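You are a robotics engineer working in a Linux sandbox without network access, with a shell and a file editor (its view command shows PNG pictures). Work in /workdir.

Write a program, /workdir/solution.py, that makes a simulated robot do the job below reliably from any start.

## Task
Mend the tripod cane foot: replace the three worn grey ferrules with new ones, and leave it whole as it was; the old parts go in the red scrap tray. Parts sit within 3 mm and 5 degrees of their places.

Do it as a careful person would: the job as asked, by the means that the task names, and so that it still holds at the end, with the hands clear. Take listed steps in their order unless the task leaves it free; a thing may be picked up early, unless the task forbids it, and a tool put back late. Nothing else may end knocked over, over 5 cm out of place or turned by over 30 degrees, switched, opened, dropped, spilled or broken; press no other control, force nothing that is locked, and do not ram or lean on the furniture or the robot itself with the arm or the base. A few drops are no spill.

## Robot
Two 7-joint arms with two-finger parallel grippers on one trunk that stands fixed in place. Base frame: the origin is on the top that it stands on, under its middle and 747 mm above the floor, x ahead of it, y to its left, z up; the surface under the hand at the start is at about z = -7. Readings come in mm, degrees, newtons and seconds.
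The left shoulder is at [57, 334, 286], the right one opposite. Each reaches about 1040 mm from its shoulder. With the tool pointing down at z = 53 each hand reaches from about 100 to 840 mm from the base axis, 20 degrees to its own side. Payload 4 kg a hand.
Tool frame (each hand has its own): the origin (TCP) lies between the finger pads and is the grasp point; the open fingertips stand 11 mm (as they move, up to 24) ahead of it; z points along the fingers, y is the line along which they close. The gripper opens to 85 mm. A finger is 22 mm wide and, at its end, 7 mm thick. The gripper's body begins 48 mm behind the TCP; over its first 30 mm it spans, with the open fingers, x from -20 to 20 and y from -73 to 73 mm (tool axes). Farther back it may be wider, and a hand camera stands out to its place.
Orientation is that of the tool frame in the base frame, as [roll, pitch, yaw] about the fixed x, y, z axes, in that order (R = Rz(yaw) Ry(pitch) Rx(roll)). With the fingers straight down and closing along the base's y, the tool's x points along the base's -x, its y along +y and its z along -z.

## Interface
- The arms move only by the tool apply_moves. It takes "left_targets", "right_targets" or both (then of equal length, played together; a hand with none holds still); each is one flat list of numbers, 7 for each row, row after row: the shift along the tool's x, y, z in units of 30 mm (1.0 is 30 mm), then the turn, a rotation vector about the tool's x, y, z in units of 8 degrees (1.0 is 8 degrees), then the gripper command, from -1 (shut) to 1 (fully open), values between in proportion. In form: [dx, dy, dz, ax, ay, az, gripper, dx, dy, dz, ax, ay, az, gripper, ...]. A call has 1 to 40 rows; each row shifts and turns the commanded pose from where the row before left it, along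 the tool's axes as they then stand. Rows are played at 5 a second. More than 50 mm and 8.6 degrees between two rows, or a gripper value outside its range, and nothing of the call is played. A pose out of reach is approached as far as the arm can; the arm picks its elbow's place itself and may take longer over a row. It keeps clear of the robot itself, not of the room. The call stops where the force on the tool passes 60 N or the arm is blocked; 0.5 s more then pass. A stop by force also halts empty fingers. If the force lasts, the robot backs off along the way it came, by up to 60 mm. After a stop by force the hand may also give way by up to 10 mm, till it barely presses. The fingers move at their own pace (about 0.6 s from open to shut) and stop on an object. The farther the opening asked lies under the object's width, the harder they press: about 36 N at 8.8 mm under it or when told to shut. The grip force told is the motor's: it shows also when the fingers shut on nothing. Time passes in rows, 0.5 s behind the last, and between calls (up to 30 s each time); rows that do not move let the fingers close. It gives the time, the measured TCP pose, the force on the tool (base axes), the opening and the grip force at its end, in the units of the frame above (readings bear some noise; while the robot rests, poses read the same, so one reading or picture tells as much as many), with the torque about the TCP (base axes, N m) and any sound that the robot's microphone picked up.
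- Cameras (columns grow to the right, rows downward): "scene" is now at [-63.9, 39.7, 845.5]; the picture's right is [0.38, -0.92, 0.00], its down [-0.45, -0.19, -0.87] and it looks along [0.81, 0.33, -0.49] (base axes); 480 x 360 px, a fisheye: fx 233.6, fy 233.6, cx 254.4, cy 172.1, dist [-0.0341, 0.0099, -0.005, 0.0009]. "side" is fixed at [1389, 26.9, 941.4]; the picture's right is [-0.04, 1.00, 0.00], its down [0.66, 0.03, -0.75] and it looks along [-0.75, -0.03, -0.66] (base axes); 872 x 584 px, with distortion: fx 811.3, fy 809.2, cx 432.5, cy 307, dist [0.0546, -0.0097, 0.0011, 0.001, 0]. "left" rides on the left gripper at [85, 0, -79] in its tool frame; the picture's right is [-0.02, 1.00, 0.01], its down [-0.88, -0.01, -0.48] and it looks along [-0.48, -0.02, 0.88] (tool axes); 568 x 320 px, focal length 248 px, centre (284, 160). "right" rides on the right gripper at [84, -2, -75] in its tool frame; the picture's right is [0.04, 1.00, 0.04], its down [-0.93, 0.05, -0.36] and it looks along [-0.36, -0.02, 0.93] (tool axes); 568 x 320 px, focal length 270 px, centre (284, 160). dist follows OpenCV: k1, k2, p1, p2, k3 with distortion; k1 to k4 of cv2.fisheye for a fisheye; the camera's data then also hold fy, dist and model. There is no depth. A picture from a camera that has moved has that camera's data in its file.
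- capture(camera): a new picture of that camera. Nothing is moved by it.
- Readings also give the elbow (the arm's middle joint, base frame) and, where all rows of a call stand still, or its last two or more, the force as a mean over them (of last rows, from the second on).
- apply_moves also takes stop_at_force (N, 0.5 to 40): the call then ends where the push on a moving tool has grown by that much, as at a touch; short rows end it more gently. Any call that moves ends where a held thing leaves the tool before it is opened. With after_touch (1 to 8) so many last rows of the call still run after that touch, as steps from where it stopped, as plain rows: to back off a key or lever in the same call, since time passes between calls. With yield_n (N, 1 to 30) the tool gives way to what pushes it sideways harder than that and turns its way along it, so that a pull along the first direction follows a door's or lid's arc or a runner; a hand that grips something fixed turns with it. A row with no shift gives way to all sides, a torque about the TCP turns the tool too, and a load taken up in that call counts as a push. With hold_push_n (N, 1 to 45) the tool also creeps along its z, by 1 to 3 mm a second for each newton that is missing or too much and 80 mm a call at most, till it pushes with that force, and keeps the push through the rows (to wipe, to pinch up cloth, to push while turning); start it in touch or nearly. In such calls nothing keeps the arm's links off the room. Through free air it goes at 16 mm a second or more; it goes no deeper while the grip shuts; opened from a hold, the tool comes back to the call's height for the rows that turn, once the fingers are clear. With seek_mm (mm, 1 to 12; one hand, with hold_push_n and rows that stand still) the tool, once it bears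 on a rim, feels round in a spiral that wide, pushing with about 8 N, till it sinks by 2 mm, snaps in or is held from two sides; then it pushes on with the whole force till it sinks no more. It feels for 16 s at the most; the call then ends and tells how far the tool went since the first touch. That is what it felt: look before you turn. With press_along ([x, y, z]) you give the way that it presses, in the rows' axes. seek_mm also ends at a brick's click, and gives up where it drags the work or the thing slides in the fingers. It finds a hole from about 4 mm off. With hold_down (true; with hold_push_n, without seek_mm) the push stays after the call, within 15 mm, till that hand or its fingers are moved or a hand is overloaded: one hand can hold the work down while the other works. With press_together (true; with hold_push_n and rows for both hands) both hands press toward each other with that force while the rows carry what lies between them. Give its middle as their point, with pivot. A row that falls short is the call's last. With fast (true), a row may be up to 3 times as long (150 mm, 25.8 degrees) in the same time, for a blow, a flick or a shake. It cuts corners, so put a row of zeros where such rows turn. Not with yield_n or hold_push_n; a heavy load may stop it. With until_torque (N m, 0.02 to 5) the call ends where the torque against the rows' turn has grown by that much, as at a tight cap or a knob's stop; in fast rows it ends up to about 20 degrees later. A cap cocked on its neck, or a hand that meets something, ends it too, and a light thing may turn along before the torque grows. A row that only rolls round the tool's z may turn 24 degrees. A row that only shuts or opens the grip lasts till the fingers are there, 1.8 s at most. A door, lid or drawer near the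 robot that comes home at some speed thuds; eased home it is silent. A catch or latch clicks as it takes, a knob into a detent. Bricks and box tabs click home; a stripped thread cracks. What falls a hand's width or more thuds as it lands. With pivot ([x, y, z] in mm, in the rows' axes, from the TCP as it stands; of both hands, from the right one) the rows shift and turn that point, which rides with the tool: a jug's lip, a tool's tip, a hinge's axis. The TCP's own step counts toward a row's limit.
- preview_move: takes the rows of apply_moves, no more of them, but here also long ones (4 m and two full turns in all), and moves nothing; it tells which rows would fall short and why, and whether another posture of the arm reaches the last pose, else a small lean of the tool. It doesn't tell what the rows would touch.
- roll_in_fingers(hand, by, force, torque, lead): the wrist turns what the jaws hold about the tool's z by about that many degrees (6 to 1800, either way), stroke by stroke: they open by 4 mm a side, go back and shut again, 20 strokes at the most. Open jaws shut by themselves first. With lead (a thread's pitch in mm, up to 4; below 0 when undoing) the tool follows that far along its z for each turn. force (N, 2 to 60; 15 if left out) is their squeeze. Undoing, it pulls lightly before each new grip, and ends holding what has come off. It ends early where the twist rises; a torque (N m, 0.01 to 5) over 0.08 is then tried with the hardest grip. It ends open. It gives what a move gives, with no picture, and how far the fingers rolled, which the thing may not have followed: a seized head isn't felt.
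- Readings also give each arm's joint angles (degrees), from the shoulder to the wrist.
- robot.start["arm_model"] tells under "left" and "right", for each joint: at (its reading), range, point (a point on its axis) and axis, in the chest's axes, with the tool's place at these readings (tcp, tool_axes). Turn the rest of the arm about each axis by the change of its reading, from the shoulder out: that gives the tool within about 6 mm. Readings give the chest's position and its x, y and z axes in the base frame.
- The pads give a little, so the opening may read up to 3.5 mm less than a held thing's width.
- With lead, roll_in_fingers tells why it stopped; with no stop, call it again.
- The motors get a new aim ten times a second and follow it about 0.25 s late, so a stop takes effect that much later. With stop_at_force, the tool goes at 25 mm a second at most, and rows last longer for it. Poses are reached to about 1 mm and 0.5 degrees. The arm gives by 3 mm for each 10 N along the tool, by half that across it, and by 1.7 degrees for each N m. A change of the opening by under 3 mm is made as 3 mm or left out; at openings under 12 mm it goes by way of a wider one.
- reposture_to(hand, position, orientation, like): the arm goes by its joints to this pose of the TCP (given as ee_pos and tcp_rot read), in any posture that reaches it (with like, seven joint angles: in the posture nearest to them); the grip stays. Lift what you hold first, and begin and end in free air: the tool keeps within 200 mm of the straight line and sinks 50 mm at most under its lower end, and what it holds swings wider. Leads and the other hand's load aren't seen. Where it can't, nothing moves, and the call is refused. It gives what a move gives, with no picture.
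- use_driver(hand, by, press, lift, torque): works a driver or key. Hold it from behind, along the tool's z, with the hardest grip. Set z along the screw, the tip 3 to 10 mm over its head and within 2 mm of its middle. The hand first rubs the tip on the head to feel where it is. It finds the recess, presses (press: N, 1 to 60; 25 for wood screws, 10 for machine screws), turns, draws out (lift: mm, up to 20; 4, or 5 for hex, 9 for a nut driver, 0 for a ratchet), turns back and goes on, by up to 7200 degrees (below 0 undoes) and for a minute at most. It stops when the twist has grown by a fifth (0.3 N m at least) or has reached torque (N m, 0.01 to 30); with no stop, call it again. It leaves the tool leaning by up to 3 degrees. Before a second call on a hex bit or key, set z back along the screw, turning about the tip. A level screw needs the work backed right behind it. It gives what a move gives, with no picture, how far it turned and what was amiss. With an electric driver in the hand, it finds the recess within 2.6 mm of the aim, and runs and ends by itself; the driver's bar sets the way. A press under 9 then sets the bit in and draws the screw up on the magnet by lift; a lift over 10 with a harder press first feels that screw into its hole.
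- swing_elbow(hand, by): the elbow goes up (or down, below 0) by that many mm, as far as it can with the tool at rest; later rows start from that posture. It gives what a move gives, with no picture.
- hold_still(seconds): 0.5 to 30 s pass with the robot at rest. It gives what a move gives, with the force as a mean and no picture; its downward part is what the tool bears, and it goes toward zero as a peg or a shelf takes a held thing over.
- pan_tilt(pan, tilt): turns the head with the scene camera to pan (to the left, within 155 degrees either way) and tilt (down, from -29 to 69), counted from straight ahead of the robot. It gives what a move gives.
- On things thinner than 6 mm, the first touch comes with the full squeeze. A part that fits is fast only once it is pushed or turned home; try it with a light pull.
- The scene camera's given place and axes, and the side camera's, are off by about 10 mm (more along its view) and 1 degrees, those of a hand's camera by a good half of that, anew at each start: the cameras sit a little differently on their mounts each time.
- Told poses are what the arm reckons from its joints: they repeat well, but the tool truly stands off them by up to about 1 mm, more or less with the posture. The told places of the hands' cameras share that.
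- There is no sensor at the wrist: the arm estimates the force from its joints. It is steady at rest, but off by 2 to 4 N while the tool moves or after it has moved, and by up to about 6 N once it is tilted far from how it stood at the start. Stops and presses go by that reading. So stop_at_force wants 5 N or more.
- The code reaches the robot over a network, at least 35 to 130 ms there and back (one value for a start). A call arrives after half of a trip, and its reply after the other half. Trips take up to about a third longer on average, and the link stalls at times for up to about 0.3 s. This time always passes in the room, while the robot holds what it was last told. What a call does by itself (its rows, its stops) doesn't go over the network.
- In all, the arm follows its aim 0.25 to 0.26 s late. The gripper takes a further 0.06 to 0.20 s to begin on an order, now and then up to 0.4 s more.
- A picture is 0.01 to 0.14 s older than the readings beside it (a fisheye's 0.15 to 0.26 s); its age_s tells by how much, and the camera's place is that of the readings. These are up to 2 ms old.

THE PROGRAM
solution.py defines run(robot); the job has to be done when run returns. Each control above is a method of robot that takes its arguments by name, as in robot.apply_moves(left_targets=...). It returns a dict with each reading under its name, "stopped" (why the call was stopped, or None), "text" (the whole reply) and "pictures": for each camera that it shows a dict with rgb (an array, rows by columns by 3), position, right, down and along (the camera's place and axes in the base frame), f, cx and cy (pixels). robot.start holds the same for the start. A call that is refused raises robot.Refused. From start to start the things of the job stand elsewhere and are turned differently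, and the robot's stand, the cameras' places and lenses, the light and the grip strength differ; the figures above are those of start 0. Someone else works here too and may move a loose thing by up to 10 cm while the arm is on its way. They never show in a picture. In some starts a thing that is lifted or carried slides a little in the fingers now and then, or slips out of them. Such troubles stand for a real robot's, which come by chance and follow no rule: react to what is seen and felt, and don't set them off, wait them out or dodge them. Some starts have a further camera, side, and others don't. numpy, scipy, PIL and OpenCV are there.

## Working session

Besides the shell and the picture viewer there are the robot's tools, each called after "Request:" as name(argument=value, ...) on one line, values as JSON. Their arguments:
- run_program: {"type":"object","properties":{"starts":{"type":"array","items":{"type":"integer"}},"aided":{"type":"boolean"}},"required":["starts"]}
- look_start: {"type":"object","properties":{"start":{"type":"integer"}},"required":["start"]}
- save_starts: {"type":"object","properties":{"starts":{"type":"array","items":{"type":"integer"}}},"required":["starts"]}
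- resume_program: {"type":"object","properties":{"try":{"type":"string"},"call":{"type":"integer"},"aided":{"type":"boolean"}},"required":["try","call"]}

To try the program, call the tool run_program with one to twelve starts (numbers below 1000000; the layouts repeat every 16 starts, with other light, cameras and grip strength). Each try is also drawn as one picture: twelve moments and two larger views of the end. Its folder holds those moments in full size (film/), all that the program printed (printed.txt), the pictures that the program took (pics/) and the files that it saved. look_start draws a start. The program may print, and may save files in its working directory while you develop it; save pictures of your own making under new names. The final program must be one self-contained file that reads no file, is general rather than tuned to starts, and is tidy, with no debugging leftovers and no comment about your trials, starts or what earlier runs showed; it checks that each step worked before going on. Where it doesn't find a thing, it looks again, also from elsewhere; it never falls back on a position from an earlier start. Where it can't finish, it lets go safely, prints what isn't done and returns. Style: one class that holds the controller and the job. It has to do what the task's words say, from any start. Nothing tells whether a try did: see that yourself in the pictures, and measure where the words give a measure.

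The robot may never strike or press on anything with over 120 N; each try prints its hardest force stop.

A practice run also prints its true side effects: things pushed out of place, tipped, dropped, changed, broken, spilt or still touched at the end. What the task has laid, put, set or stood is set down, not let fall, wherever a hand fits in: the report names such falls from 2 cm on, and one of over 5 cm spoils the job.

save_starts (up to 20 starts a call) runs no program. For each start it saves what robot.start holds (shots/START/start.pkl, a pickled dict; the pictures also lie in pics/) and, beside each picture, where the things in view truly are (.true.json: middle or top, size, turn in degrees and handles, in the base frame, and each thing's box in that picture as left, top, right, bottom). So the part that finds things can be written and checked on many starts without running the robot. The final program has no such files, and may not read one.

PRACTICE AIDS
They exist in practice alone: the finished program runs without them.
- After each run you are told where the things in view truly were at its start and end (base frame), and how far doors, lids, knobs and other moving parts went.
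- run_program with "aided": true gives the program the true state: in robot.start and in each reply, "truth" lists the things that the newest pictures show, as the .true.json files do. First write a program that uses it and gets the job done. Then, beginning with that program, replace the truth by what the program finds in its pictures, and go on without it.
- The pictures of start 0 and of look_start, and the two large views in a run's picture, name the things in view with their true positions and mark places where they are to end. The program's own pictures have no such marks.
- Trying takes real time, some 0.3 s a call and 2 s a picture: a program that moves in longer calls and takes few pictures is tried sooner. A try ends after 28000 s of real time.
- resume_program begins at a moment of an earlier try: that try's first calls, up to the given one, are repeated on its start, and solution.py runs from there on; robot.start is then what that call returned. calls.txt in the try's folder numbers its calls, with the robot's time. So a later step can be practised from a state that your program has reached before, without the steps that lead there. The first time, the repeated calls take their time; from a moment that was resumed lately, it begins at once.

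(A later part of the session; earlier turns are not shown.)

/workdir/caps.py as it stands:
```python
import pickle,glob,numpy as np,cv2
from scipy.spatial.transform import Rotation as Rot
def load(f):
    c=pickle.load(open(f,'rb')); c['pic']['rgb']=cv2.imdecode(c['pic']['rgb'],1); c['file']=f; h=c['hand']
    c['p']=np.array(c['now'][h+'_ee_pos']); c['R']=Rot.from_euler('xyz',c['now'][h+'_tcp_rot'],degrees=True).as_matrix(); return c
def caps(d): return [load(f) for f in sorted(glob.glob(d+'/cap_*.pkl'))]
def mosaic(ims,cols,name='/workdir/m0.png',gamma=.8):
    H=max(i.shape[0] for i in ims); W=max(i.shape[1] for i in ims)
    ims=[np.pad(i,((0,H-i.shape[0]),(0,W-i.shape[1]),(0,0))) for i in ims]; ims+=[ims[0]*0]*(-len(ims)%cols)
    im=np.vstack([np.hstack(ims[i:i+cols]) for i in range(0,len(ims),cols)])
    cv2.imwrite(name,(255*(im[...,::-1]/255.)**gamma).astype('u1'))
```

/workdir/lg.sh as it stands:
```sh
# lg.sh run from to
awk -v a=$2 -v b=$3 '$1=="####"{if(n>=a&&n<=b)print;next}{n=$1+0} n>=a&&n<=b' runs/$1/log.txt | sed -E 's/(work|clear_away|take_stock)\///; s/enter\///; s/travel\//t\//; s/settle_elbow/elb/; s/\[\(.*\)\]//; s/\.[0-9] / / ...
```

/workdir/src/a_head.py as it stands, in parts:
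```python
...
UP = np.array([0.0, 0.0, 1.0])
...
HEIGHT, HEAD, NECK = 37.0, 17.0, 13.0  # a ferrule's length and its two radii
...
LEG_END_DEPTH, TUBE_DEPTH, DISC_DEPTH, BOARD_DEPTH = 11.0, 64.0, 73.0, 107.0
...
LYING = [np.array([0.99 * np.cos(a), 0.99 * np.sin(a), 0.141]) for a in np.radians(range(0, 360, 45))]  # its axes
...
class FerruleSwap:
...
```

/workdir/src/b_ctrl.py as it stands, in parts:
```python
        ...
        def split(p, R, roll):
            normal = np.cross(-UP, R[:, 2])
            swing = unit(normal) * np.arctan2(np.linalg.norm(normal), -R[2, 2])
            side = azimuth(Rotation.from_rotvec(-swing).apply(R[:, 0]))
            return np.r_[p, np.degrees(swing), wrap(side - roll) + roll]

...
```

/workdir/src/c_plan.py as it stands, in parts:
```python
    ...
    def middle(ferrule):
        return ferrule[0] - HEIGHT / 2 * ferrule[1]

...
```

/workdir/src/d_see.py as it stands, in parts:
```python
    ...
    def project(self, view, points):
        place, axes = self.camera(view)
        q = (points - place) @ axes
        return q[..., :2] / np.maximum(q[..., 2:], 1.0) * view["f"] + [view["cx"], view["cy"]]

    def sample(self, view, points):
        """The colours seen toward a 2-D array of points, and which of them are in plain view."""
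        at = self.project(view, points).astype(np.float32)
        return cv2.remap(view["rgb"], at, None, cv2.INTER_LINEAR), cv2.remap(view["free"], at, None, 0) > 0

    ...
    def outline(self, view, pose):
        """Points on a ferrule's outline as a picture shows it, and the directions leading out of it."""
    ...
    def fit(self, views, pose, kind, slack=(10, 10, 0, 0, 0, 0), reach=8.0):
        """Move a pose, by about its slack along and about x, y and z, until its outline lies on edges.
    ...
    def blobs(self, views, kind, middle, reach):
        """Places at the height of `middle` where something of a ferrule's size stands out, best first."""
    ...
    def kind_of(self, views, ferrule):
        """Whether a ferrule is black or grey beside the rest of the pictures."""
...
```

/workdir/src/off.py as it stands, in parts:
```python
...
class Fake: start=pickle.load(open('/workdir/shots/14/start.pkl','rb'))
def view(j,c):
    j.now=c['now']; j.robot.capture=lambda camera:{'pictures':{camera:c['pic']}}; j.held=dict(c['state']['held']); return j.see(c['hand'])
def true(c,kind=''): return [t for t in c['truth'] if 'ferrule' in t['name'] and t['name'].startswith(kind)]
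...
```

Request:
run_program(starts=[3201,3202,3203,3204,3205,3206,3208,3209,3210,3211,3212,3214], aided=true)

```text
start 3201: the program ran to its end; ended at 558 s after 354 calls; force stops 0; side effects: none; picture: runs/018_start3201/film.png
truly, at the start (base frame, mm): new black ferrule middle [590.0, -79.0, 25.0], turned -125.0 degrees; new black ferrule middle [564.0, 72.0, 25.0], turned -4.0 degrees; new black ferrule middle [412.0, 219.0, 25.0], turned -22.0 degrees; worn grey ferrule middle [519.0, -94.0, 95.0], turned 102.0 degrees; worn grey ferrule middle [486.0, 67.0, 95.0], turned 102.0 degrees; worn grey ferrule middle [364.0, -42.0, 95.0], turned 102.0 degrees; scrap top [476.0, -228.0, 11.0], turned -73.0 degrees; red scrap tray middle [476.0, -228.0, 22.0], turned -73.0 degrees; suction unit middle [565.0, -373.0, 55.0], turned 12.0 degrees; tripod cane foot middle [433.0, -28.0, 56.0], turned 102.0 degrees; cane repair board middle [457.0, -23.0, 17.0], turned 102.0 degrees; muscle stimulator middle [310.0, -426.0, 55.0], turned 12.0 degrees; blue shorts middle [358.0, 405.0, 29.0], its own corners (two of the hem, then the upper outer ends) [[410.0, 407.0, -2.0], [379.0, 523.0, -2.0], [271.0, 514.0, 2.0], [276.0, 362.0, 0.0]], the middle of its top edge [324.0, 479.0, -2.0], 19% lying open; green lead middle [456.0, -486.0, 9.0]; electrotherapy board middle [456.0, -488.0, 2.0], turned 12.0 degrees; green plug middle [680.0, -440.0, 14.0], turned -79.0 degrees
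truly, at the end (base frame, mm): new black ferrule middle [516.0, -95.0, 95.0], turned -94.0 degrees; new black ferrule middle [490.0, 66.0, 95.0], turned 27.0 degrees; new black ferrule middle [363.0, -37.0, 95.0], turned -24.0 degrees; worn grey ferrule middle [525.0, -229.0, 29.0], turned 61.0 degrees; worn grey ferrule middle [426.0, -228.0, 29.0], turned 145.0 degrees; worn grey ferrule middle [473.0, -215.0, 29.0], turned 176.0 degrees; scrap top [476.0, -228.0, 11.0], turned -73.0 degrees; suction unit middle [565.0, -373.0, 55.0], turned 12.0 degrees; blue shorts middle [358.0, 405.0, 29.0], its own corners (two of the hem, then the upper outer ends) [[410.0, 407.0, -2.0], [379.0, 523.0, -2.0], [271.0, 514.0, 2.0], [276.0, 362.0, 0.0]], the middle of its top edge [324.0, 479.0, -2.0], 19% lying open; muscle stimulator middle [310.0, -426.0, 55.0], turned 12.0 degrees; green lead middle [456.0, -486.0, 9.0]; red scrap tray middle [476.0, -228.0, 22.0], turned -73.0 degrees; electrotherapy board middle [456.0, -488.0, 2.0], turned 12.0 degrees; yellow lead middle [462.0, -509.0, 9.0]; black lead middle [450.0, -553.0, 11.0]; red lead middle [466.0, -572.0, 9.0]
354 Done: new ferrules fitted, worn ones in the tray.
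354 end ['new', 'new', 'new'] cpu 11

start 3202: the program ran to its end; ended at 1904 s after 981 calls; force stops 0; side effects: none; picture: runs/018_start3202/film.png
truly, at the start (base frame, mm): new black ferrule middle [591.0, 38.0, 22.0], turned -86.0 degrees; new black ferrule middle [612.0, 143.0, 22.0], turned -34.0 degrees; new black ferrule middle [522.0, 208.0, 22.0], turned -110.0 degrees; worn grey ferrule middle [546.0, -115.0, 92.0], turned 94.0 degrees; worn grey ferrule middle [534.0, 48.0, 92.0], turned 94.0 degrees; worn grey ferrule middle [398.0, -43.0, 92.0], turned 94.0 degrees; scrap top [487.0, -210.0, 8.0], turned -93.0 degrees; tripod cane foot middle [469.0, -38.0, 53.0], turned 94.0 degrees; red scrap tray middle [487.0, -210.0, 19.0], turned -93.0 degrees; cane repair board middle [493.0, -37.0, 14.0], turned 94.0 degrees; blue shorts middle [453.0, 401.0, 27.0], its own corners (two of the hem, then the upper outer ends) [[504.0, 396.0, -5.0], [489.0, 515.0, -5.0], [380.0, 520.0, -1.0], [365.0, 369.0, -3.0]], the middle of its top edge [429.0, 478.0, -5.0], 19% lying open; suction unit middle [554.0, -398.0, 52.0], turned 4.0 degrees; muscle stimulator middle [294.0, -417.0, 52.0], turned 4.0 degrees
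truly, at the end (base frame, mm): new black ferrule middle [546.0, -116.0, 92.0], turned -129.0 degrees; new black ferrule middle [549.0, 48.0, 19.0], turned -33.0 degrees; new black ferrule middle [399.0, -43.0, 92.0], turned -95.0 degrees; worn grey ferrule middle [536.0, -228.0, 26.0], turned 169.0 degrees; worn grey ferrule middle [441.0, -192.0, 26.0], turned 109.0 degrees; worn grey ferrule middle [487.0, -224.0, 26.0], turned 49.0 degrees; scrap top [487.0, -210.0, 8.0], turned -93.0 degrees; suction unit middle [554.0, -398.0, 52.0], turned 4.0 degrees; blue shorts middle [453.0, 401.0, 27.0], its own corners (two of the hem, then the upper outer ends) [[504.0, 396.0, -5.0], [489.0, 515.0, -5.0], [380.0, 520.0, -1.0], [365.0, 369.0, -3.0]], the middle of its top edge [429.0, 478.0, -5.0], 19% lying open; muscle stimulator middle [294.0, -417.0, 52.0], turned 4.0 degrees; green lead middle [435.0, -503.0, 7.0]; electrotherapy board middle [430.0, -497.0, -1.0], turned 4.0 degrees; red scrap tray middle [487.0, -210.0, 19.0], turned -93.0 degrees; yellow lead middle [423.0, -532.0, 7.0]; black lead middle [429.0, -580.0, 9.0]; green plug middle [662.0, -479.0, 11.0], turned -81.0 degrees
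199 Setback: stopped in row 8 (left hand): the held thing left the tool; the commanded pose is now the measured one
277 Setback: the fingers met something on their way in
442 Setback: no new ferrule was found
463 Setback: a new ferrule is not where it was
536 Setback: a new ferrule is not where it was
558 Setback: a new ferrule is not where it was
632 Setback: a new ferrule is not where it was
650 Setback: a new ferrule is not where it was
723 Setback: a new ferrule is not where it was
746 Setback: a new ferrule is not where it was
820 Setback: a new ferrule is not where it was
839 Setback: a new ferrule is not where it was
912 Setback: a new ferrule is not where it was
979 Setback: a new ferrule is not where it was
981 Not done: 1 of the legs lack a new ferrule that is pressed home; 2 of the worn ferrules are not in the scrap tray
981 end ['new', 'new', 'bare'] cpu 209

start 3203: the program ran to its end; ended at 815 s after 460 calls; force stops 0; side effects: none; picture: runs/018_start3203/film.png
truly, at the start (base frame, mm): new black ferrule middle [678.0, 20.0, 27.0], turned -23.0 degrees; new black ferrule middle [686.0, 139.0, 27.0], turned 102.0 degrees; new black ferrule middle [444.0, 110.0, 27.0], turned 158.0 degrees; worn grey ferrule middle [617.0, -55.0, 97.0], turned 100.0 degrees; worn grey ferrule middle [588.0, 107.0, 97.0], turned 100.0 degrees; worn grey ferrule middle [463.0, 1.0, 97.0], turned 100.0 degrees; scrap top [590.0, -166.0, 13.0], turned -83.0 degrees; blue shorts middle [468.0, 448.0, 32.0], its own corners (two of the hem, then the upper outer ends) [[520.0, 449.0, 0.0], [492.0, 565.0, 0.0], [383.0, 559.0, 4.0], [385.0, 407.0, 2.0]], the middle of its top edge [436.0, 522.0, 0.0], 19% lying open; tripod cane foot middle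 [533.0, 13.0, 58.0], turned 100.0 degrees; muscle stimulator middle [401.0, -382.0, 57.0], turned 10.0 degrees; red scrap tray middle [590.0, -166.0, 24.0], turned -83.0 degrees; cane repair board middle [556.0, 18.0, 19.0], turned 100.0 degrees
truly, at the end (base frame, mm): new black ferrule middle [463.0, 4.0, 97.0], turned -57.0 degrees; new black ferrule middle [590.0, 107.0, 97.0], turned 107.0 degrees; new black ferrule middle [616.0, -55.0, 97.0], turned 174.0 degrees; worn grey ferrule middle [636.0, -146.0, 31.0], turned 70.0 degrees; worn grey ferrule middle [540.0, -157.0, 31.0], turned 132.0 degrees; worn grey ferrule middle [588.0, -151.0, 31.0], turned 160.0 degrees; scrap top [590.0, -166.0, 13.0], turned -83.0 degrees; muscle stimulator middle [401.0, -382.0, 57.0], turned 10.0 degrees; blue shorts middle [468.0, 448.0, 32.0], its own corners (two of the hem, then the upper outer ends) [[520.0, 449.0, 0.0], [492.0, 565.0, 0.0], [383.0, 559.0, 4.0], [385.0, 407.0, 2.0]], the middle of its top edge [436.0, 522.0, 0.0], 19% lying open; green lead middle [529.0, -445.0, 12.0]; electrotherapy board middle [545.0, -447.0, 4.0], turned 10.0 degrees; suction unit middle [657.0, -335.0, 57.0], turned 10.0 degrees; yellow lead middle [538.0, -499.0, 13.0]; black lead middle [571.0, -522.0, 14.0]; red lead middle [560.0, -528.0, 12.0]; green plug middle [319.0, -487.0, 16.0], turned 100.0 degrees
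460 Done: new ferrules fitted, worn ones in the tray.
460 end ['new', 'new', 'new'] cpu 53

start 3204: the program ran to its end; ended at 576 s after 357 calls; force stops 0; side effects: none; picture: runs/018_start3204/film.png
truly, at the start (base frame, mm): new black ferrule middle [582.0, 155.0, 19.0], turned 71.0 degrees; new black ferrule middle [501.0, 149.0, 19.0], turned 170.0 degrees; new black ferrule middle [385.0, 163.0, 19.0], turned 114.0 degrees; worn grey ferrule middle [533.0, -90.0, 89.0], turned 102.0 degrees; worn grey ferrule middle [499.0, 70.0, 89.0], turned 102.0 degrees; worn grey ferrule middle [377.0, -39.0, 89.0], turned 102.0 degrees; scrap top [487.0, -188.0, 4.0], turned -86.0 degrees; red scrap tray middle [487.0, -188.0, 15.0], turned -86.0 degrees; tripod cane foot middle [446.0, -25.0, 49.0], turned 102.0 degrees; cane repair board middle [470.0, -20.0, 10.0], turned 102.0 degrees; suction unit middle [580.0, -370.0, 49.0], turned 12.0 degrees; muscle stimulator middle [326.0, -424.0, 49.0], turned 12.0 degrees; blue shorts middle [370.0, 408.0, 23.0], its own corners (two of the hem, then the upper outer ends) [[422.0, 411.0, -8.0], [390.0, 526.0, -8.0], [282.0, 516.0, -5.0], [288.0, 365.0, -7.0]], the middle of its top edge [336.0, 481.0, -8.0], 19% lying open; green lead middle [472.0, -486.0, 3.0]; electrotherapy board middle [471.0, -485.0, -5.0], turned 12.0 degrees; yellow lead middle [481.0, -498.0, 4.0]
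truly, at the end (base frame, mm): new black ferrule middle [377.0, -37.0, 89.0], turned 87.0 degrees; new black ferrule middle [502.0, 70.0, 89.0], turned 178.0 degrees; new black ferrule middle [532.0, -92.0, 89.0], turned 85.0 degrees; worn grey ferrule middle [537.0, -197.0, 23.0], turned 41.0 degrees; worn grey ferrule middle [440.0, -178.0, 23.0], turned 132.0 degrees; worn grey ferrule middle [486.0, -174.0, 23.0], turned 178.0 degrees; scrap top [488.0, -187.0, 4.0], turned -86.0 degrees; suction unit middle [580.0, -370.0, 49.0], turned 12.0 degrees; blue shorts middle [370.0, 408.0, 23.0], its own corners (two of the hem, then the upper outer ends) [[422.0, 411.0, -8.0], [390.0, 526.0, -8.0], [282.0, 516.0, -5.0], [288.0, 365.0, -7.0]], the middle of its top edge [336.0, 481.0, -8.0], 19% lying open; muscle stimulator middle [326.0, -424.0, 49.0], turned 12.0 degrees; green lead middle [472.0, -486.0, 3.0]; yellow lead middle [481.0, -498.0, 4.0]; electrotherapy board middle [471.0, -485.0, -5.0], turned 12.0 degrees; black lead middle [477.0, -537.0, 3.0]; red scrap tray middle [488.0, -187.0, 15.0], turned -86.0 degrees; red lead middle [480.0, -568.0, 3.0]
166 Setback: a new ferrule is not where it was
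357 Done: new ferrules fitted, worn ones in the tray.
357 end ['new', 'new', 'new'] cpu 12

start 3205: the program ran to its end; ended at 739 s after 424 calls; force stops 0; side effects: none; picture: runs/018_start3205/film.png
truly, at the start (base frame, mm): new black ferrule middle [598.0, 95.0, 19.0], turned 74.0 degrees; new black ferrule middle [539.0, 182.0, 19.0], turned 41.0 degrees; new black ferrule middle [355.0, 6.0, 19.0], turned 116.0 degrees; worn grey ferrule middle [621.0, -61.0, 89.0], turned 121.0 degrees; worn grey ferrule middle [537.0, 80.0, 89.0], turned 121.0 degrees; worn grey ferrule middle [457.0, -63.0, 89.0], turned 121.0 degrees; scrap top [629.0, -181.0, 5.0], turned 134.0 degrees; tripod cane foot middle [518.0, -27.0, 50.0], turned 121.0 degrees; red scrap tray middle [629.0, -181.0, 16.0], turned 134.0 degrees; muscle stimulator middle [531.0, -443.0, 49.0], turned 31.0 degrees; cane repair board middle [539.0, -15.0, 11.0], turned 121.0 degrees; blue shorts middle [306.0, 359.0, 24.0], its own corners (two of the hem, then the upper outer ends) [[355.0, 377.0, -8.0], [288.0, 477.0, -8.0], [188.0, 433.0, -4.0], [242.0, 291.0, -6.0]], the middle of its top edge [251.0, 417.0, -8.0], 19% lying open
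truly, at the end (base frame, mm): new black ferrule middle [538.0, 80.0, 89.0], turned 134.0 degrees; new black ferrule middle [621.0, -61.0, 89.0], turned 42.0 degrees; new black ferrule middle [458.0, -63.0, 89.0], turned 124.0 degrees; worn grey ferrule middle [675.0, -157.0, 23.0], turned 108.0 degrees; worn grey ferrule middle [586.0, -201.0, 23.0], turned -177.0 degrees; worn grey ferrule middle [619.0, -170.0, 23.0], turned 41.0 degrees; scrap top [629.0, -181.0, 5.0], turned 134.0 degrees; muscle stimulator middle [531.0, -443.0, 49.0], turned 31.0 degrees; blue shorts middle [306.0, 359.0, 24.0], its own corners (two of the hem, then the upper outer ends) [[355.0, 377.0, -8.0], [288.0, 477.0, -8.0], [188.0, 433.0, -4.0], [242.0, 291.0, -6.0]], the middle of its top edge [251.0, 417.0, -8.0], 19% lying open; green plug middle [510.0, -534.0, 8.0], turned -85.0 degrees; yellow plug middle [506.0, -598.0, 8.0], turned 115.0 degrees; red scrap tray middle [629.0, -181.0, 16.0], turned 134.0 degrees; electrotherapy board middle [689.0, -454.0, -4.0], turned 31.0 degrees; yellow lead middle [695.0, -482.0, 4.0]; black plug middle [522.0, -622.0, 8.0], turned -58.0 degrees; suction unit middle [755.0, -311.0, 49.0], turned 31.0 degrees
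274 Setback: a new ferrule is no longer in the fingers
424 Done: new ferrules fitted, worn ones in the tray.
424 end ['new', 'new', 'new'] cpu 39

start 3206: the program ran to its end; ended at 595 s after 369 calls; force stops 0; side effects: none; picture: runs/018_start3206/film.png
truly, at the start (base frame, mm): new black ferrule middle [620.0, 105.0, 27.0], turned -30.0 degrees; new black ferrule middle [502.0, 128.0, 27.0], turned -21.0 degrees; new black ferrule middle [401.0, 133.0, 27.0], turned -130.0 degrees; worn grey ferrule middle [619.0, -120.0, 97.0], turned 95.0 degrees; worn grey ferrule middle [604.0, 44.0, 97.0], turned 95.0 degrees; worn grey ferrule middle [470.0, -50.0, 97.0], turned 95.0 degrees; scrap top [578.0, -231.0, 12.0], turned 102.0 degrees; tripod cane foot middle [540.0, -44.0, 57.0], turned 95.0 degrees; red scrap tray middle [578.0, -231.0, 23.0], turned 102.0 degrees; muscle stimulator middle [372.0, -425.0, 57.0], turned 5.0 degrees; cane repair board middle [565.0, -42.0, 18.0], turned 95.0 degrees; blue shorts middle [517.0, 395.0, 31.0], its own corners (two of the hem, then the upper outer ends) [[568.0, 391.0, 0.0], [551.0, 509.0, 0.0], [442.0, 513.0, 3.0], [430.0, 362.0, 1.0]], the middle of its top edge [492.0, 472.0, 0.0], 19% lying open; suction unit middle [631.0, -403.0, 57.0], turned 5.0 degrees
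truly, at the end (base frame, mm): new black ferrule middle [605.0, 44.0, 97.0], turned -26.0 degrees; new black ferrule middle [619.0, -119.0, 97.0], turned -41.0 degrees; new black ferrule middle [471.0, -49.0, 97.0], turned -126.0 degrees; worn grey ferrule middle [615.0, -210.0, 31.0], turned 66.0 degrees; worn grey ferrule middle [529.0, -228.0, 31.0], turned 126.0 degrees; worn grey ferrule middle [574.0, -217.0, 31.0], turned 6.0 degrees; scrap top [579.0, -231.0, 12.0], turned 102.0 degrees; muscle stimulator middle [372.0, -425.0, 57.0], turned 5.0 degrees; blue shorts middle [517.0, 395.0, 31.0], its own corners (two of the hem, then the upper outer ends) [[568.0, 391.0, 0.0], [551.0, 509.0, 0.0], [442.0, 513.0, 3.0], [430.0, 362.0, 1.0]], the middle of its top edge [492.0, 472.0, 0.0], 19% lying open; suction unit middle [631.0, -403.0, 57.0], turned 5.0 degrees; green lead middle [513.0, -511.0, 11.0]; electrotherapy board middle [510.0, -504.0, 3.0], turned 5.0 degrees; red scrap tray middle [579.0, -231.0, 23.0], turned 102.0 degrees; yellow lead middle [506.0, -539.0, 11.0]; black lead middle [515.0, -574.0, 11.0]; green plug middle [291.0, -504.0, 15.0], turned 71.0 degrees
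87 Setback: a new ferrule is not where it was
369 Done: new ferrules fitted, worn ones in the tray.
369 end ['new', 'new', 'new'] cpu 13

start 3208: the program ran to its end; ended at 524 s after 321 calls; force stops 0; side effects: none; picture: runs/018_start3208/film.png
truly, at the start (base frame, mm): new black ferrule middle [683.0, 157.0, 10.0], turned -179.0 degrees; new black ferrule middle [636.0, 93.0, 20.0], turned -128.0 degrees; new black ferrule middle [466.0, 167.0, 20.0], turned 86.0 degrees; worn grey ferrule middle [557.0, -66.0, 90.0], turned 88.0 degrees; worn grey ferrule middle [562.0, 98.0, 90.0], turned 88.0 degrees; worn grey ferrule middle [418.0, 21.0, 90.0], turned 88.0 degrees; scrap top [499.0, -187.0, 5.0], turned -90.0 degrees; blue shorts middle [517.0, 457.0, 24.0], its own corners (two of the hem, then the upper outer ends) [[567.0, 447.0, -7.0], [564.0, 567.0, -7.0], [456.0, 583.0, -4.0], [426.0, 434.0, -6.0]], the middle of its top edge [501.0, 537.0, -7.0], 19% lying open; red scrap tray middle [499.0, -187.0, 16.0], turned -90.0 degrees; tripod cane foot middle [489.0, 18.0, 50.0], turned 88.0 degrees; suction unit middle [537.0, -348.0, 50.0], turned -2.0 degrees; muscle stimulator middle [277.0, -340.0, 50.0], turned -2.0 degrees; cane repair board middle [513.0, 18.0, 11.0], turned 88.0 degrees
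truly, at the end (base frame, mm): new black ferrule middle [561.0, -63.0, 90.0], turned 169.0 degrees; new black ferrule middle [561.0, 101.0, 90.0], turned -155.0 degrees; new black ferrule middle [419.0, 19.0, 90.0], turned 78.0 degrees; worn grey ferrule middle [546.0, -201.0, 24.0], turned 44.0 degrees; worn grey ferrule middle [452.0, -172.0, 24.0], turned 151.0 degrees; worn grey ferrule middle [499.0, -201.0, 24.0], turned 29.0 degrees; scrap top [499.0, -187.0, 5.0], turned -90.0 degrees; suction unit middle [537.0, -348.0, 50.0], turned -2.0 degrees; blue shorts middle [517.0, 457.0, 24.0], its own corners (two of the hem, then the upper outer ends) [[567.0, 447.0, -7.0], [564.0, 567.0, -7.0], [456.0, 583.0, -4.0], [426.0, 434.0, -6.0]], the middle of its top edge [501.0, 537.0, -7.0], 19% lying open; green lead middle [407.0, -430.0, 4.0]; electrotherapy board middle [405.0, -434.0, -4.0], turned -2.0 degrees; yellow lead middle [396.0, -460.0, 6.0]; muscle stimulator middle [277.0, -340.0, 50.0], turned -2.0 degrees; black lead middle [413.0, -499.0, 8.0]; yellow plug middle [582.0, -472.0, 8.0], turned -117.0 degrees; red lead middle [402.0, -525.0, 4.0]
321 Done: new ferrules fitted, worn ones in the tray.
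321 end ['new', 'new', 'new'] cpu 12

start 3209: the program ran to its end; ended at 524 s after 333 calls; force stops 0; side effects: none; picture: runs/018_start3209/film.png
truly, at the start (base frame, mm): new black ferrule middle [733.0, -44.0, 12.0], turned -135.0 degrees; new black ferrule middle [746.0, 70.0, 12.0], turned -83.0 degrees; new black ferrule middle [507.0, 217.0, 22.0], turned 45.0 degrees; worn grey ferrule middle [608.0, -127.0, 92.0], turned 86.0 degrees; worn grey ferrule middle [621.0, 37.0, 92.0], turned 86.0 degrees; worn grey ferrule middle [473.0, -34.0, 92.0], turned 86.0 degrees; scrap top [553.0, -227.0, 8.0], turned 74.0 degrees; tripod cane foot middle [543.0, -39.0, 53.0], turned 86.0 degrees; red scrap tray middle [553.0, -227.0, 19.0], turned 74.0 degrees; cane repair board middle [567.0, -41.0, 14.0], turned 86.0 degrees; muscle stimulator middle [314.0, -387.0, 52.0], turned -4.0 degrees; suction unit middle [574.0, -408.0, 52.0], turned -4.0 degrees; blue shorts middle [593.0, 398.0, 26.0], its own corners (two of the hem, then the upper outer ends) [[643.0, 385.0, -5.0], [645.0, 505.0, -5.0], [539.0, 526.0, -2.0], [501.0, 379.0, -3.0]], the middle of its top edge [580.0, 478.0, -5.0], 19% lying open
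truly, at the end (base frame, mm): new black ferrule middle [612.0, -126.0, 92.0], turned -118.0 degrees; new black ferrule middle [475.0, -35.0, 92.0], turned -126.0 degrees; new black ferrule middle [622.0, 38.0, 92.0], turned 26.0 degrees; worn grey ferrule middle [506.0, -227.0, 26.0], turned -169.0 degrees; worn grey ferrule middle [597.0, -252.0, 26.0], turned 102.0 degrees; worn grey ferrule middle [551.0, -240.0, 26.0], turned 40.0 degrees; scrap top [555.0, -226.0, 8.0], turned 74.0 degrees; suction unit middle [574.0, -408.0, 52.0], turned -4.0 degrees; muscle stimulator middle [314.0, -387.0, 52.0], turned -4.0 degrees; blue shorts middle [593.0, 398.0, 26.0], its own corners (two of the hem, then the upper outer ends) [[643.0, 385.0, -5.0], [645.0, 505.0, -5.0], [539.0, 526.0, -2.0], [501.0, 379.0, -3.0]], the middle of its top edge [580.0, 478.0, -5.0], 19% lying open; green lead middle [430.0, -499.0, 6.0]; electrotherapy board middle [437.0, -487.0, -1.0], turned -4.0 degrees; yellow lead middle [425.0, -518.0, 6.0]; red scrap tray middle [555.0, -226.0, 19.0], turned 74.0 degrees; black lead middle [420.0, -541.0, 8.0]; red lead middle [430.0, -578.0, 6.0]
333 Done: new ferrules fitted, worn ones in the tray.
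333 end ['new', 'new', 'new'] cpu 11

start 3210: the program ran to its end; ended at 564 s after 362 calls; force stops 0; side effects: none; picture: runs/018_start3210/film.png
truly, at the start (base frame, mm): new black ferrule middle [625.0, -74.0, 25.0], turned 144.0 degrees; new black ferrule middle [626.0, 199.0, 25.0], turned 99.0 degrees; new black ferrule middle [395.0, 193.0, 25.0], turned -91.0 degrees; worn grey ferrule middle [578.0, -101.0, 95.0], turned 95.0 degrees; worn grey ferrule middle [565.0, 63.0, 95.0], turned 95.0 degrees; worn grey ferrule middle [430.0, -31.0, 95.0], turned 95.0 degrees; scrap top [531.0, -218.0, 10.0], turned -72.0 degrees; blue shorts middle [479.0, 414.0, 29.0], its own corners (two of the hem, then the upper outer ends) [[531.0, 410.0, -3.0], [515.0, 528.0, -3.0], [406.0, 532.0, 1.0], [392.0, 381.0, -1.0]], the middle of its top edge [455.0, 491.0, -3.0], 19% lying open; tripod cane foot middle [501.0, -25.0, 55.0], turned 95.0 degrees; red scrap tray middle [531.0, -218.0, 21.0], turned -72.0 degrees; cane repair board middle [525.0, -23.0, 16.0], turned 95.0 degrees; muscle stimulator middle [330.0, -405.0, 55.0], turned 5.0 degrees; suction unit middle [590.0, -384.0, 55.0], turned 5.0 degrees
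truly, at the end (base frame, mm): new black ferrule middle [565.0, 63.0, 95.0], turned 173.0 degrees; new black ferrule middle [430.0, -29.0, 95.0], turned 70.0 degrees; new black ferrule middle [578.0, -100.0, 95.0], turned -77.0 degrees; worn grey ferrule middle [572.0, -189.0, 29.0], turned 19.0 degrees; worn grey ferrule middle [481.0, -219.0, 29.0], turned -160.0 degrees; worn grey ferrule middle [526.0, -202.0, 29.0], turned 5.0 degrees; scrap top [531.0, -218.0, 10.0], turned -72.0 degrees; blue shorts middle [479.0, 414.0, 29.0], its own corners (two of the hem, then the upper outer ends) [[531.0, 410.0, -3.0], [515.0, 528.0, -3.0], [406.0, 532.0, 1.0], [392.0, 381.0, -1.0]], the middle of its top edge [455.0, 491.0, -3.0], 19% lying open; suction unit middle [590.0, -384.0, 55.0], turned 5.0 degrees; muscle stimulator middle [330.0, -405.0, 55.0], turned 5.0 degrees; green lead middle [475.0, -499.0, 9.0]; electrotherapy board middle [467.0, -484.0, 1.0], turned 5.0 degrees; yellow lead middle [459.0, -525.0, 9.0]; red scrap tray middle [531.0, -218.0, 21.0], turned -72.0 degrees; black lead middle [472.0, -544.0, 9.0]; red lead middle [475.0, -575.0, 9.0]
362 Done: new ferrules fitted, worn ones in the tray.
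362 end ['new', 'new', 'new'] cpu 11

start 3211: the program ran to its end; ended at 551 s after 362 calls; force stops 0; side effects: none; picture: runs/018_start3211/film.png
truly, at the start (base frame, mm): new black ferrule middle [700.0, 115.0, 23.0], turned 144.0 degrees; new black ferrule middle [666.0, 54.0, 23.0], turned 138.0 degrees; new black ferrule middle [428.0, 212.0, 23.0], turned -64.0 degrees; worn grey ferrule middle [590.0, -56.0, 93.0], turned 86.0 degrees; worn grey ferrule middle [601.0, 107.0, 93.0], turned 86.0 degrees; worn grey ferrule middle [454.0, 35.0, 93.0], turned 86.0 degrees; scrap top [506.0, -151.0, 8.0], turned -94.0 degrees; blue shorts middle [571.0, 468.0, 27.0], its own corners (two of the hem, then the upper outer ends) [[621.0, 456.0, -4.0], [623.0, 575.0, -4.0], [516.0, 596.0, -1.0], [480.0, 449.0, -3.0]], the middle of its top edge [558.0, 548.0, -4.0], 19% lying open; tripod cane foot middle [525.0, 30.0, 53.0], turned 86.0 degrees; red scrap tray middle [506.0, -151.0, 19.0], turned -94.0 degrees; cane repair board middle [549.0, 29.0, 14.0], turned 86.0 degrees; muscle stimulator middle [298.0, -319.0, 53.0], turned -4.0 degrees; suction unit middle [557.0, -338.0, 53.0], turned -4.0 degrees
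truly, at the end (base frame, mm): new black ferrule middle [603.0, 109.0, 93.0], turned 113.0 degrees; new black ferrule middle [592.0, -55.0, 93.0], turned 124.0 degrees; new black ferrule middle [456.0, 37.0, 93.0], turned -65.0 degrees; worn grey ferrule middle [555.0, -140.0, 27.0], turned 41.0 degrees; worn grey ferrule middle [459.0, -133.0, 27.0], turned 101.0 degrees; worn grey ferrule middle [507.0, -135.0, 27.0], turned 56.0 degrees; scrap top [507.0, -150.0, 8.0], turned -94.0 degrees; suction unit middle [557.0, -338.0, 53.0], turned -4.0 degrees; green lead middle [422.0, -416.0, 7.0]; electrotherapy board middle [421.0, -418.0, -1.0], turned -4.0 degrees; blue shorts middle [571.0, 468.0, 27.0], its own corners (two of the hem, then the upper outer ends) [[621.0, 456.0, -4.0], [623.0, 575.0, -4.0], [516.0, 596.0, -1.0], [480.0, 449.0, -3.0]], the middle of its top edge [558.0, 548.0, -4.0], 19% lying open; yellow lead middle [409.0, -456.0, 7.0]; muscle stimulator middle [298.0, -319.0, 53.0], turned -4.0 degrees; black lead middle [419.0, -487.0, 13.0]; red lead middle [419.0, -499.0, 8.0]; blue lead middle [413.0, -541.0, 7.0]
362 Done: new ferrules fitted, worn ones in the tray.
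362 end ['new', 'new', 'new'] cpu 11

start 3212: the program ran to its end; ended at 532 s after 344 calls; force stops 0; side effects: none; picture: runs/018_start3212/film.png
truly, at the start (base frame, mm): new black ferrule middle [643.0, 186.0, 20.0], turned -161.0 degrees; new black ferrule middle [564.0, 225.0, 20.0], turned 43.0 degrees; new black ferrule middle [381.0, 287.0, 20.0], turned -136.0 degrees; worn grey ferrule middle [599.0, 12.0, 90.0], turned 98.0 degrees; worn grey ferrule middle [578.0, 174.0, 90.0], turned 98.0 degrees; worn grey ferrule middle [448.0, 74.0, 90.0], turned 98.0 degrees; scrap top [612.0, -93.0, 5.0], turned 97.0 degrees; tripod cane foot middle [518.0, 84.0, 50.0], turned 98.0 degrees; red scrap tray middle [612.0, -93.0, 16.0], turned 97.0 degrees; muscle stimulator middle [368.0, -305.0, 50.0], turned 8.0 degrees; blue shorts middle [474.0, 521.0, 24.0], its own corners (two of the hem, then the upper outer ends) [[526.0, 520.0, -7.0], [503.0, 637.0, -7.0], [394.0, 635.0, -4.0], [389.0, 484.0, -6.0]], the middle of its top edge [446.0, 597.0, -7.0], 19% lying open; suction unit middle [625.0, -270.0, 50.0], turned 8.0 degrees; cane repair board middle [542.0, 87.0, 11.0], turned 98.0 degrees; electrotherapy board middle [508.0, -377.0, -4.0], turned 8.0 degrees; green lead middle [488.0, -392.0, 5.0]; yellow lead middle [522.0, -412.0, 4.0]
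truly, at the end (base frame, mm): new black ferrule middle [577.0, 173.0, 90.0], turned -116.0 degrees; new black ferrule middle [600.0, 11.0, 90.0], turned 27.0 degrees; new black ferrule middle [448.0, 72.0, 90.0], turned -132.0 degrees; worn grey ferrule middle [658.0, -73.0, 24.0], turned 22.0 degrees; worn grey ferrule middle [563.0, -85.0, 24.0], turned 129.0 degrees; worn grey ferrule middle [610.0, -80.0, 24.0], turned 143.0 degrees; scrap top [612.0, -94.0, 5.0], turned 97.0 degrees; muscle stimulator middle [368.0, -305.0, 50.0], turned 8.0 degrees; green lead middle [488.0, -392.0, 5.0]; yellow lead middle [522.0, -412.0, 4.0]; electrotherapy board middle [508.0, -377.0, -4.0], turned 8.0 degrees; black lead middle [505.0, -443.0, 4.0]; red lead middle [521.0, -468.0, 4.0]; suction unit middle [625.0, -270.0, 50.0], turned 8.0 degrees; blue shorts middle [474.0, 521.0, 24.0], its own corners (two of the hem, then the upper outer ends) [[526.0, 520.0, -7.0], [503.0, 637.0, -7.0], [394.0, 635.0, -4.0], [389.0, 484.0, -6.0]], the middle of its top edge [446.0, 597.0, -7.0], 19% lying open; blue lead middle [525.0, -498.0, 4.0]
344 Done: new ferrules fitted, worn ones in the tray.
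344 end ['new', 'new', 'new'] cpu 11

start 3214: the program ran to its end; ended at 561 s after 354 calls; force stops 0; side effects: none; picture: runs/018_start3214/film.png
truly, at the start (base frame, mm): new black ferrule middle [672.0, 157.0, 22.0], turned -28.0 degrees; new black ferrule middle [563.0, 81.0, 22.0], turned 160.0 degrees; new black ferrule middle [416.0, 32.0, 22.0], turned -126.0 degrees; worn grey ferrule middle [586.0, -142.0, 92.0], turned 85.0 degrees; worn grey ferrule middle [601.0, 22.0, 92.0], turned 85.0 degrees; worn grey ferrule middle [452.0, -47.0, 92.0], turned 85.0 degrees; scrap top [515.0, -234.0, 8.0], turned -108.0 degrees; red scrap tray middle [515.0, -234.0, 19.0], turned -108.0 degrees; suction unit middle [548.0, -422.0, 52.0], turned -5.0 degrees; tripod cane foot middle [523.0, -54.0, 53.0], turned 85.0 degrees; muscle stimulator middle [289.0, -398.0, 52.0], turned -5.0 degrees; cane repair board middle [547.0, -56.0, 14.0], turned 85.0 degrees; electrotherapy board middle [410.0, -500.0, -1.0], turned -5.0 degrees; blue shorts middle [578.0, 383.0, 26.0], its own corners (two of the hem, then the upper outer ends) [[628.0, 370.0, -5.0], [632.0, 489.0, -5.0], [526.0, 512.0, -1.0], [487.0, 366.0, -3.0]], the middle of its top edge [567.0, 463.0, -5.0], 19% lying open; yellow lead middle [406.0, -539.0, 6.0]; black lead middle [392.0, -547.0, 8.0]
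truly, at the end (base frame, mm): new black ferrule middle [603.0, 22.0, 92.0], turned -25.0 degrees; new black ferrule middle [586.0, -142.0, 92.0], turned 160.0 degrees; new black ferrule middle [453.0, -46.0, 92.0], turned -124.0 degrees; worn grey ferrule middle [465.0, -230.0, 26.0], turned -170.0 degrees; worn grey ferrule middle [548.0, -252.0, 26.0], turned 115.0 degrees; worn grey ferrule middle [510.0, -245.0, 26.0], turned 40.0 degrees; scrap top [515.0, -232.0, 8.0], turned -107.0 degrees; suction unit middle [548.0, -422.0, 52.0], turned -5.0 degrees; blue shorts middle [578.0, 383.0, 26.0], its own corners (two of the hem, then the upper outer ends) [[628.0, 370.0, -5.0], [632.0, 489.0, -5.0], [526.0, 512.0, -1.0], [487.0, 366.0, -3.0]], the middle of its top edge [567.0, 463.0, -5.0], 19% lying open; muscle stimulator middle [289.0, -398.0, 52.0], turned -5.0 degrees; red scrap tray middle [515.0, -232.0, 19.0], turned -107.0 degrees; electrotherapy board middle [410.0, -500.0, -1.0], turned -5.0 degrees; yellow lead middle [406.0, -539.0, 6.0]; black lead middle [392.0, -547.0, 8.0]; green lead middle [409.0, -568.0, 9.0]; green plug middle [621.0, -531.0, 11.0], turned -86.0 degrees
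354 Done: new ferrules fitted, worn ones in the tray.
354 end ['new', 'new', 'new'] cpu 22
```

```bash
cd /workdir; sh lg.sh 018_start3202 199 300 150 | grep -v -E "park|t/|look/see"; grep -E "^(20[0-9]|27[0-9]|3[0-9][0-9]|46[0-3]) .*see" runs/018_start3202/log.txt | grep -o -E "^[0-9]+|\('n', [0-9]+, -?[0-9]+, [0-9]{1,2}, [0-9]{2,3}\)" | tr '\n' ' ' | cut -c1-900; echo;  sh lg.sh 018_start3205 266 330 150 | grep -v -E "park|t/|look/see" | head -20
```

```text
#### Setback: row 8 (left hand): the held thing left the tool; the commanded pose is now the measured one
200 t319 move l p 551 15 219 r 180 -19 -70 F 0 0 -1 w 30 0  
201 in_hand/see left 
276 t480 fetch_spare/pick_up/reach_round/move l p 595 40 76 r -180 -10 -150 F -1 0 -2 w 50 0  
277 t484 fetch_spare/pick_up/reach_round/feel l p 593 38 48 r -180 -10 -150 F -1 2 2 w 50 0 row 14 (left hand): touch 
#### Setback: the fingers met something on their way in
201 ('n', 552, 47, 22, 69) 205 ('n', 552, 47, 22, 69) 208 ('n', 552, 47, 22, 69) 273 ('n', 552, 47, 22, 69) 275 ('n', 552, 47, 22, 69) 304 ('n', 551, 47, 22, 71) 309 ('n', 551, 47, 22, 71) 314 ('n', 551, 47, 22, 71) 319 ('n', 551, 47, 22, 71) 324 ('n', 551, 47, 22, 71) 329 ('n', 551, 47, 22, 71) 333 ('n', 551, 47, 22, 71) 337 ('n', 551, 47, 22, 71) 342 ('n', 551, 47, 22, 71) 347 ('n', 551, 47, 22, 71) 351 ('n', 551, 47, 22, 71) 354 ('n', 551, 47, 22, 71) 356 ('n', 551, 47, 22, 71) 362 ('n', 549, 48, 19, 80) 364 ('n', 549, 48, 19, 80) 366 ('n', 549, 48, 19, 80) 375 ('n', 549, 48, 19, 80) 383 ('n', 549, 48, 19, 80) 385 ('n', 549, 48, 19, 80) 461 ('n', 549, 48, 19, 80) 463 ('n', 549, 48, 19, 80) 

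269 t449 fetch_spare/pick_up/reach_round/move l p 600 104 72 r 180 -20 -105 F -1 1 2 w 49 0  
270 t453 fetch_spare/pick_up/reach_round/feel l p 598 98 38 r 180 -20 -105 F -1 0 2 w 49 0  
271 t454 fetch_spare/pick_up/reach_round/move l p 598 98 39 r 180 -20 -105 F -1 1 2 w 49 0  
272 t455 fetch_spare/pick_up/grip l p 598 99 39 r -180 -20 -105 F -2 -0 2 w 30 0  
273 t457 fetch_spare/pick_up/move l p 601 108 98 r -180 -20 -105 F -1 0 0 w 30 0  
274 fetch_spare/pick_up/in_hand/see left 
#### Setback: a new ferrule is no longer in the fingers
306 t513 fetch_spare/pick_up/reach_round/move l p 597 71 73 r 180 -20 -135 F -2 -1 1 w 49 0  
307 t516 fetch_spare/pick_up/reach_round/feel l p 592 67 39 r 180 -20 -135 F -2 -1 1 w 49 0  
308 t517 fetch_spare/pick_up/reach_round/move l p 592 66 40 r -180 -20 -136 F -2 -0 0 w 49 0  
309 t519 fetch_spare/pick_up/grip l p 593 66 40 r -180 -20 -136 F -2 1 3 w 31 4  
310 t521 fetch_spare/pick_up/move l p 600 74 99 r -180 -20 -136 F -3 0 -0 w 31 4  
311 fetch_spare/pick_up/in_hand/see left 
314 slide_on/see left 
315 t527 slide_on/move l p 536 81 144 r -179 -19 -76 F -1 0 -0 w 31 3  
316 slide_on/in_hand/see left 
317 t528 slide_on/move l p 537 82 141 r -180 -19 -76 F -3 -2 -1 w 33 8  
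318 t530 slide_on/feel l p 537 82 132 r -180 -19 -76 F -2 -0 -0 w 33 12  
319 t531 slide_on/feel l p 537 81 125 r -180 -19 -76 F -3 -0 0 w 33 12  
320 t533 slide_on/feel l p 537 82 112 r -180 -19 -76 F -1 0 -0 w 33 12  
```

```bash
cd /workdir/src; cat >> off.py <<'E'
def restore(c):
    j=FerruleSwap(Fake()); vars(j).update(c['state']); j.now=c['now']; return j
def stocks(d):
    "groups of consecutive take_stock captures after the survey"
    G=[[]]
    for c in caps(d):
        if c['where'].startswith('take_stock/look'): G[-1].append(c)
        elif G[-1]: G.append([])
    return [g for g in G if g]
def draw(j,v,P,text=''):
    pts,nr=j.outline(v,P); px=j.project(v,pts); c=px.mean(0); s=90/np.ptp(px,axis=0).max()
    im=cv2.warpAffine(v['rgb'],np.array([[s,0,75-s*c[0]],[0,s,75-s*c[1]]]),(150,150)).astype('u1'); fr=j.sample(v,pts[None])[1][0]
    for p,f in zip((px-c)*s+75,fr): cv2.circle(im,tuple(np.round(p).astype(int)),0,(0,255,0) if f else (255,0,0),-1)
    cv2.putText(im,text,(2,12),0,.4,(255,255,0)); return im
E
cat > t5.py <<'E'
from off import *
for d in sorted(glob.glob('/workdir/runs/018*')):
    for g in stocks(d)[:3]:
        j=restore(g[0]); V=[view(j,c) for c in g[:4]]; o=[]
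        T={tuple(t['centre']):t for c in g[:4] for t in true(c) if t['centre'][2]<60}
        B={k:j.blobs(V,k,j.hub+(HEAD-BOARD_DEPTH)*UP,480) for k in('new','worn')}
        for m,t in T.items():
            k=t['name'].split()[0]
            if k=='new' and t['tilt']<5: continue
            dist=np.linalg.norm((B[k]-m)[:,:2],axis=1); i=np.argmin(dist)
            F=[j.fit(V,(B[k][i]+18.5*a,a),k,(10,10,6,0,0,25),10) for a in [UP,-UP,*LYING]]; P=max(F,key=lambda f:f[1])[0]
            o.append('%s t%d #%d d%.0f [%.2f %.2f %.2f] e%.0f %s|'%(k[0],t['tilt'],i,dist[i],F[0][1],F[1][1],max(f[1] for f in F[2:]),np.linalg.norm(j.middle(P)-m),j.kind_of(V,P)[:1]))
        print(d[-4:],g[0]['n'],len(g),*o)
E
python3 t5.py
```

```text
3201 336 4 w t0 #1 d14 [0.81 0.52 0.62] e2 w| w t0 #2 d11 [0.83 0.55 0.48] e1 w| w t0 #0 d12 [0.85 0.49 0.46] e1 w|
3202 205 14 n t69 #1 d43 [0.85 0.46 0.29] e40 n| w t0 #1 d11 [0.54 0.41 0.52] e4 w| w t0 #0 d10 [0.45 0.51 0.42] e7 w|
3202 284 14 n t71 #1 d44 [0.76 0.45 0.30] e41 n| w t0 #1 d11 [0.53 0.42 0.48] e3 w| w t0 #0 d12 [0.42 0.50 0.45] e6 w|
3202 447 4 n t80 #4 d9 [0.34 0.26 0.60] e3 n| w t0 #1 d11 [0.46 0.43 0.46] e13 w| w t0 #2 d6 [0.71 0.43 0.38] e1 w| w t0 #0 d11 [0.42 0.52 0.43] e6 w|
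3203 308 32 w t0 #12 d12 [0.38 0.49 0.50] e14 w| w t0 #0 d11 [0.79 0.48 0.48] e3 w| w t0 #1 d11 [0.82 0.47 0.43] e5 w|
3204 170 4 w t0 #1 d10 [0.59 0.40 0.58] e3 w| w t0 #0 d6 [0.90 0.72 0.41] e2 w|
3204 339 4 w t0 #1 d10 [0.86 0.49 0.65] e2 w| w t0 #2 d8 [0.80 0.55 0.45] e0 w| w t0 #0 d9 [0.78 0.59 0.53] e2 w|
3205 280 4 w t0 #2 d10 [0.51 0.61 0.46] e4 w| w t0 #1 d11 [0.84 0.58 0.56] e3 w| w t0 #0 d10 [0.86 0.59 0.61] e3 w|
3205 361 14 w t0 #14 d13 [0.31 0.38 0.41] e11 w| w t0 #0 d10 [0.87 0.60 0.57] e2 w| w t0 #1 d6 [0.79 0.60 0.46] e2 w|
3206 91 4 w t0 #0 d9 [0.74 0.59 0.42] e1 w|
3206 352 4 w t0 #2 d14 [0.91 0.60 0.50] e2 w| w t0 #1 d12 [0.78 0.60 0.49] e1 w| w t0 #0 d11 [0.80 0.64 0.53] e1 w|
3208 304 4 w t0 #7 d4 [0.50 0.36 0.47] e3 w| w t0 #0 d9 [0.53 0.44 0.37] e6 w| w t0 #3 d5 [0.55 0.39 0.44] e3 w|
3209 316 4 w t0 #0 d8 [0.79 0.45 0.42] e3 w| w t0 #2 d10 [0.77 0.43 0.46] e5 w| w t0 #1 d9 [0.81 0.49 0.49] e5 w|
3210 345 4 w t0 #1 d10 [0.86 0.53 0.54] e3 w| w t0 #2 d11 [0.86 0.64 0.51] e3 w| w t0 #0 d12 [0.85 0.54 0.51] e3 w|
3211 347 4 w t0 #0 d10 [0.59 0.52 0.46] e1 w| w t0 #2 d2 [0.63 0.30 0.38] e2 w| w t0 #1 d2 [0.63 0.48 0.38] e1 w|
3212 329 4 w t0 #2 d14 [0.78 0.50 0.49] e2 w| w t0 #0 d10 [0.85 0.50 0.45] e1 w| w t0 #1 d10 [0.86 0.50 0.59] e1 w|
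3214 308 10 w t0 #21 d2 [0.77 0.46 0.42] e2 w| w t0 #1 d11 [0.48 0.60 0.48] e4 w| w t0 #0 d8 [0.77 0.53 0.48] e2 w|
```

```bash
cd /workdir/src; cat > t6.py <<'E'
from off import *
from caps import load
ims=[]
for d,k in (('3202',2),('3203',0),('3208',0)):
    g=stocks('/workdir/runs/018_start'+d)[k]; j=restore(g[0]); V=[view(j,c) for c in g[:4]]
    for v in V[:4]:
        px=j.project(v,j.tray[0]); s=2.2
        ims.append(cv2.warpAffine(v['rgb']*(.6+.4*v['free'][...,None]),np.array([[s,0,130-s*px[0]],[0,s,100-s*px[1]]]),(260,200)).astype('u1'))
    if d=='3202':
      for v in V:
        px=j.project(v,np.array([549,48,19.])); s=3
        ims.append(cv2.warpAffine(v['rgb'],np.array([[s,0,130-s*px[0]],[0,s,100-s*px[1]]]),(260,200)).astype('u1'))
for d,n in (('3202',273),('3202',275),('3205',266),('3205',268)):
    try:
        c=load(f'/workdir/runs/018_start{d}/cap_{n}.pkl'); ims.append(cv2.resize(c['pic']['rgb'][:,76:492],(260,200),interpolation=cv2.INTER_AREA)); print(c['p'],[t['centre'] for t in true(c,'new')])
    except Exception as e: print(e)
mosaic(ims,4)
E
python3 t6.py;  sh -c 'cd ..; sh lg.sh 018_start3202 192 199'
```

```text
[601.4  44.8 176.4] [[591.0, 37.0, 22.0], [552.0, 47.0, 22.0], [399.0, -43.0, 92.0]]
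[595.8  42.1  87. ] [[591.0, 37.0, 22.0], [552.0, 47.0, 22.0], [399.0, -43.0, 92.0]]
[604.7 121.6 174. ] [[598.0, 95.0, 19.0], [621.0, -61.0, 89.0], [457.0, -63.0, 89.0]]
[600.8 106.   83.5] [[598.0, 95.0, 19.0], [621.0, -61.0, 89.0], [457.0, -63.0, 89.0]]
192 t307 fetch_spare/pick_up/reach_round/move l p 607 151 74 r 180 -20 -60 F 0 2 1 w 49 0  
193 t310 fetch_spare/pick_up/reach_round/feel l p 610 148 40 r -180 -20 -60 F 0 1 0 w 49 0  
194 t311 fetch_spare/pick_up/reach_round/move l p 611 147 41 r 180 -20 -60 F 0 1 0 w 49 0  
195 t313 fetch_spare/pick_up/grip l p 611 147 42 r 180 -20 -60 F 1 1 0 w 32 10 row 2 (left hand): the held thing left the tool 
196 t314 fetch_spare/pick_up/grip l p 611 147 42 r 180 -20 -60 F 1 1 0 w 32 9  
197 t316 fetch_spare/pick_up/move l p 606 156 101 r 180 -20 -60 F 0 2 1 w 32 9  
198 fetch_spare/pick_up/in_hand/see left 
199 t318 slide_on/t/move l p 552 15 179 r 180 -19 -70 F 1 2 1 w 30 0 q -11 66 -88 85 66 71 -4 de -35 row 8 (left hand): the held thing left the tool ['heard: thud']
#### Setback: row 8 (left hand): the held thing left the tool; the commanded pose is now the measured one
```

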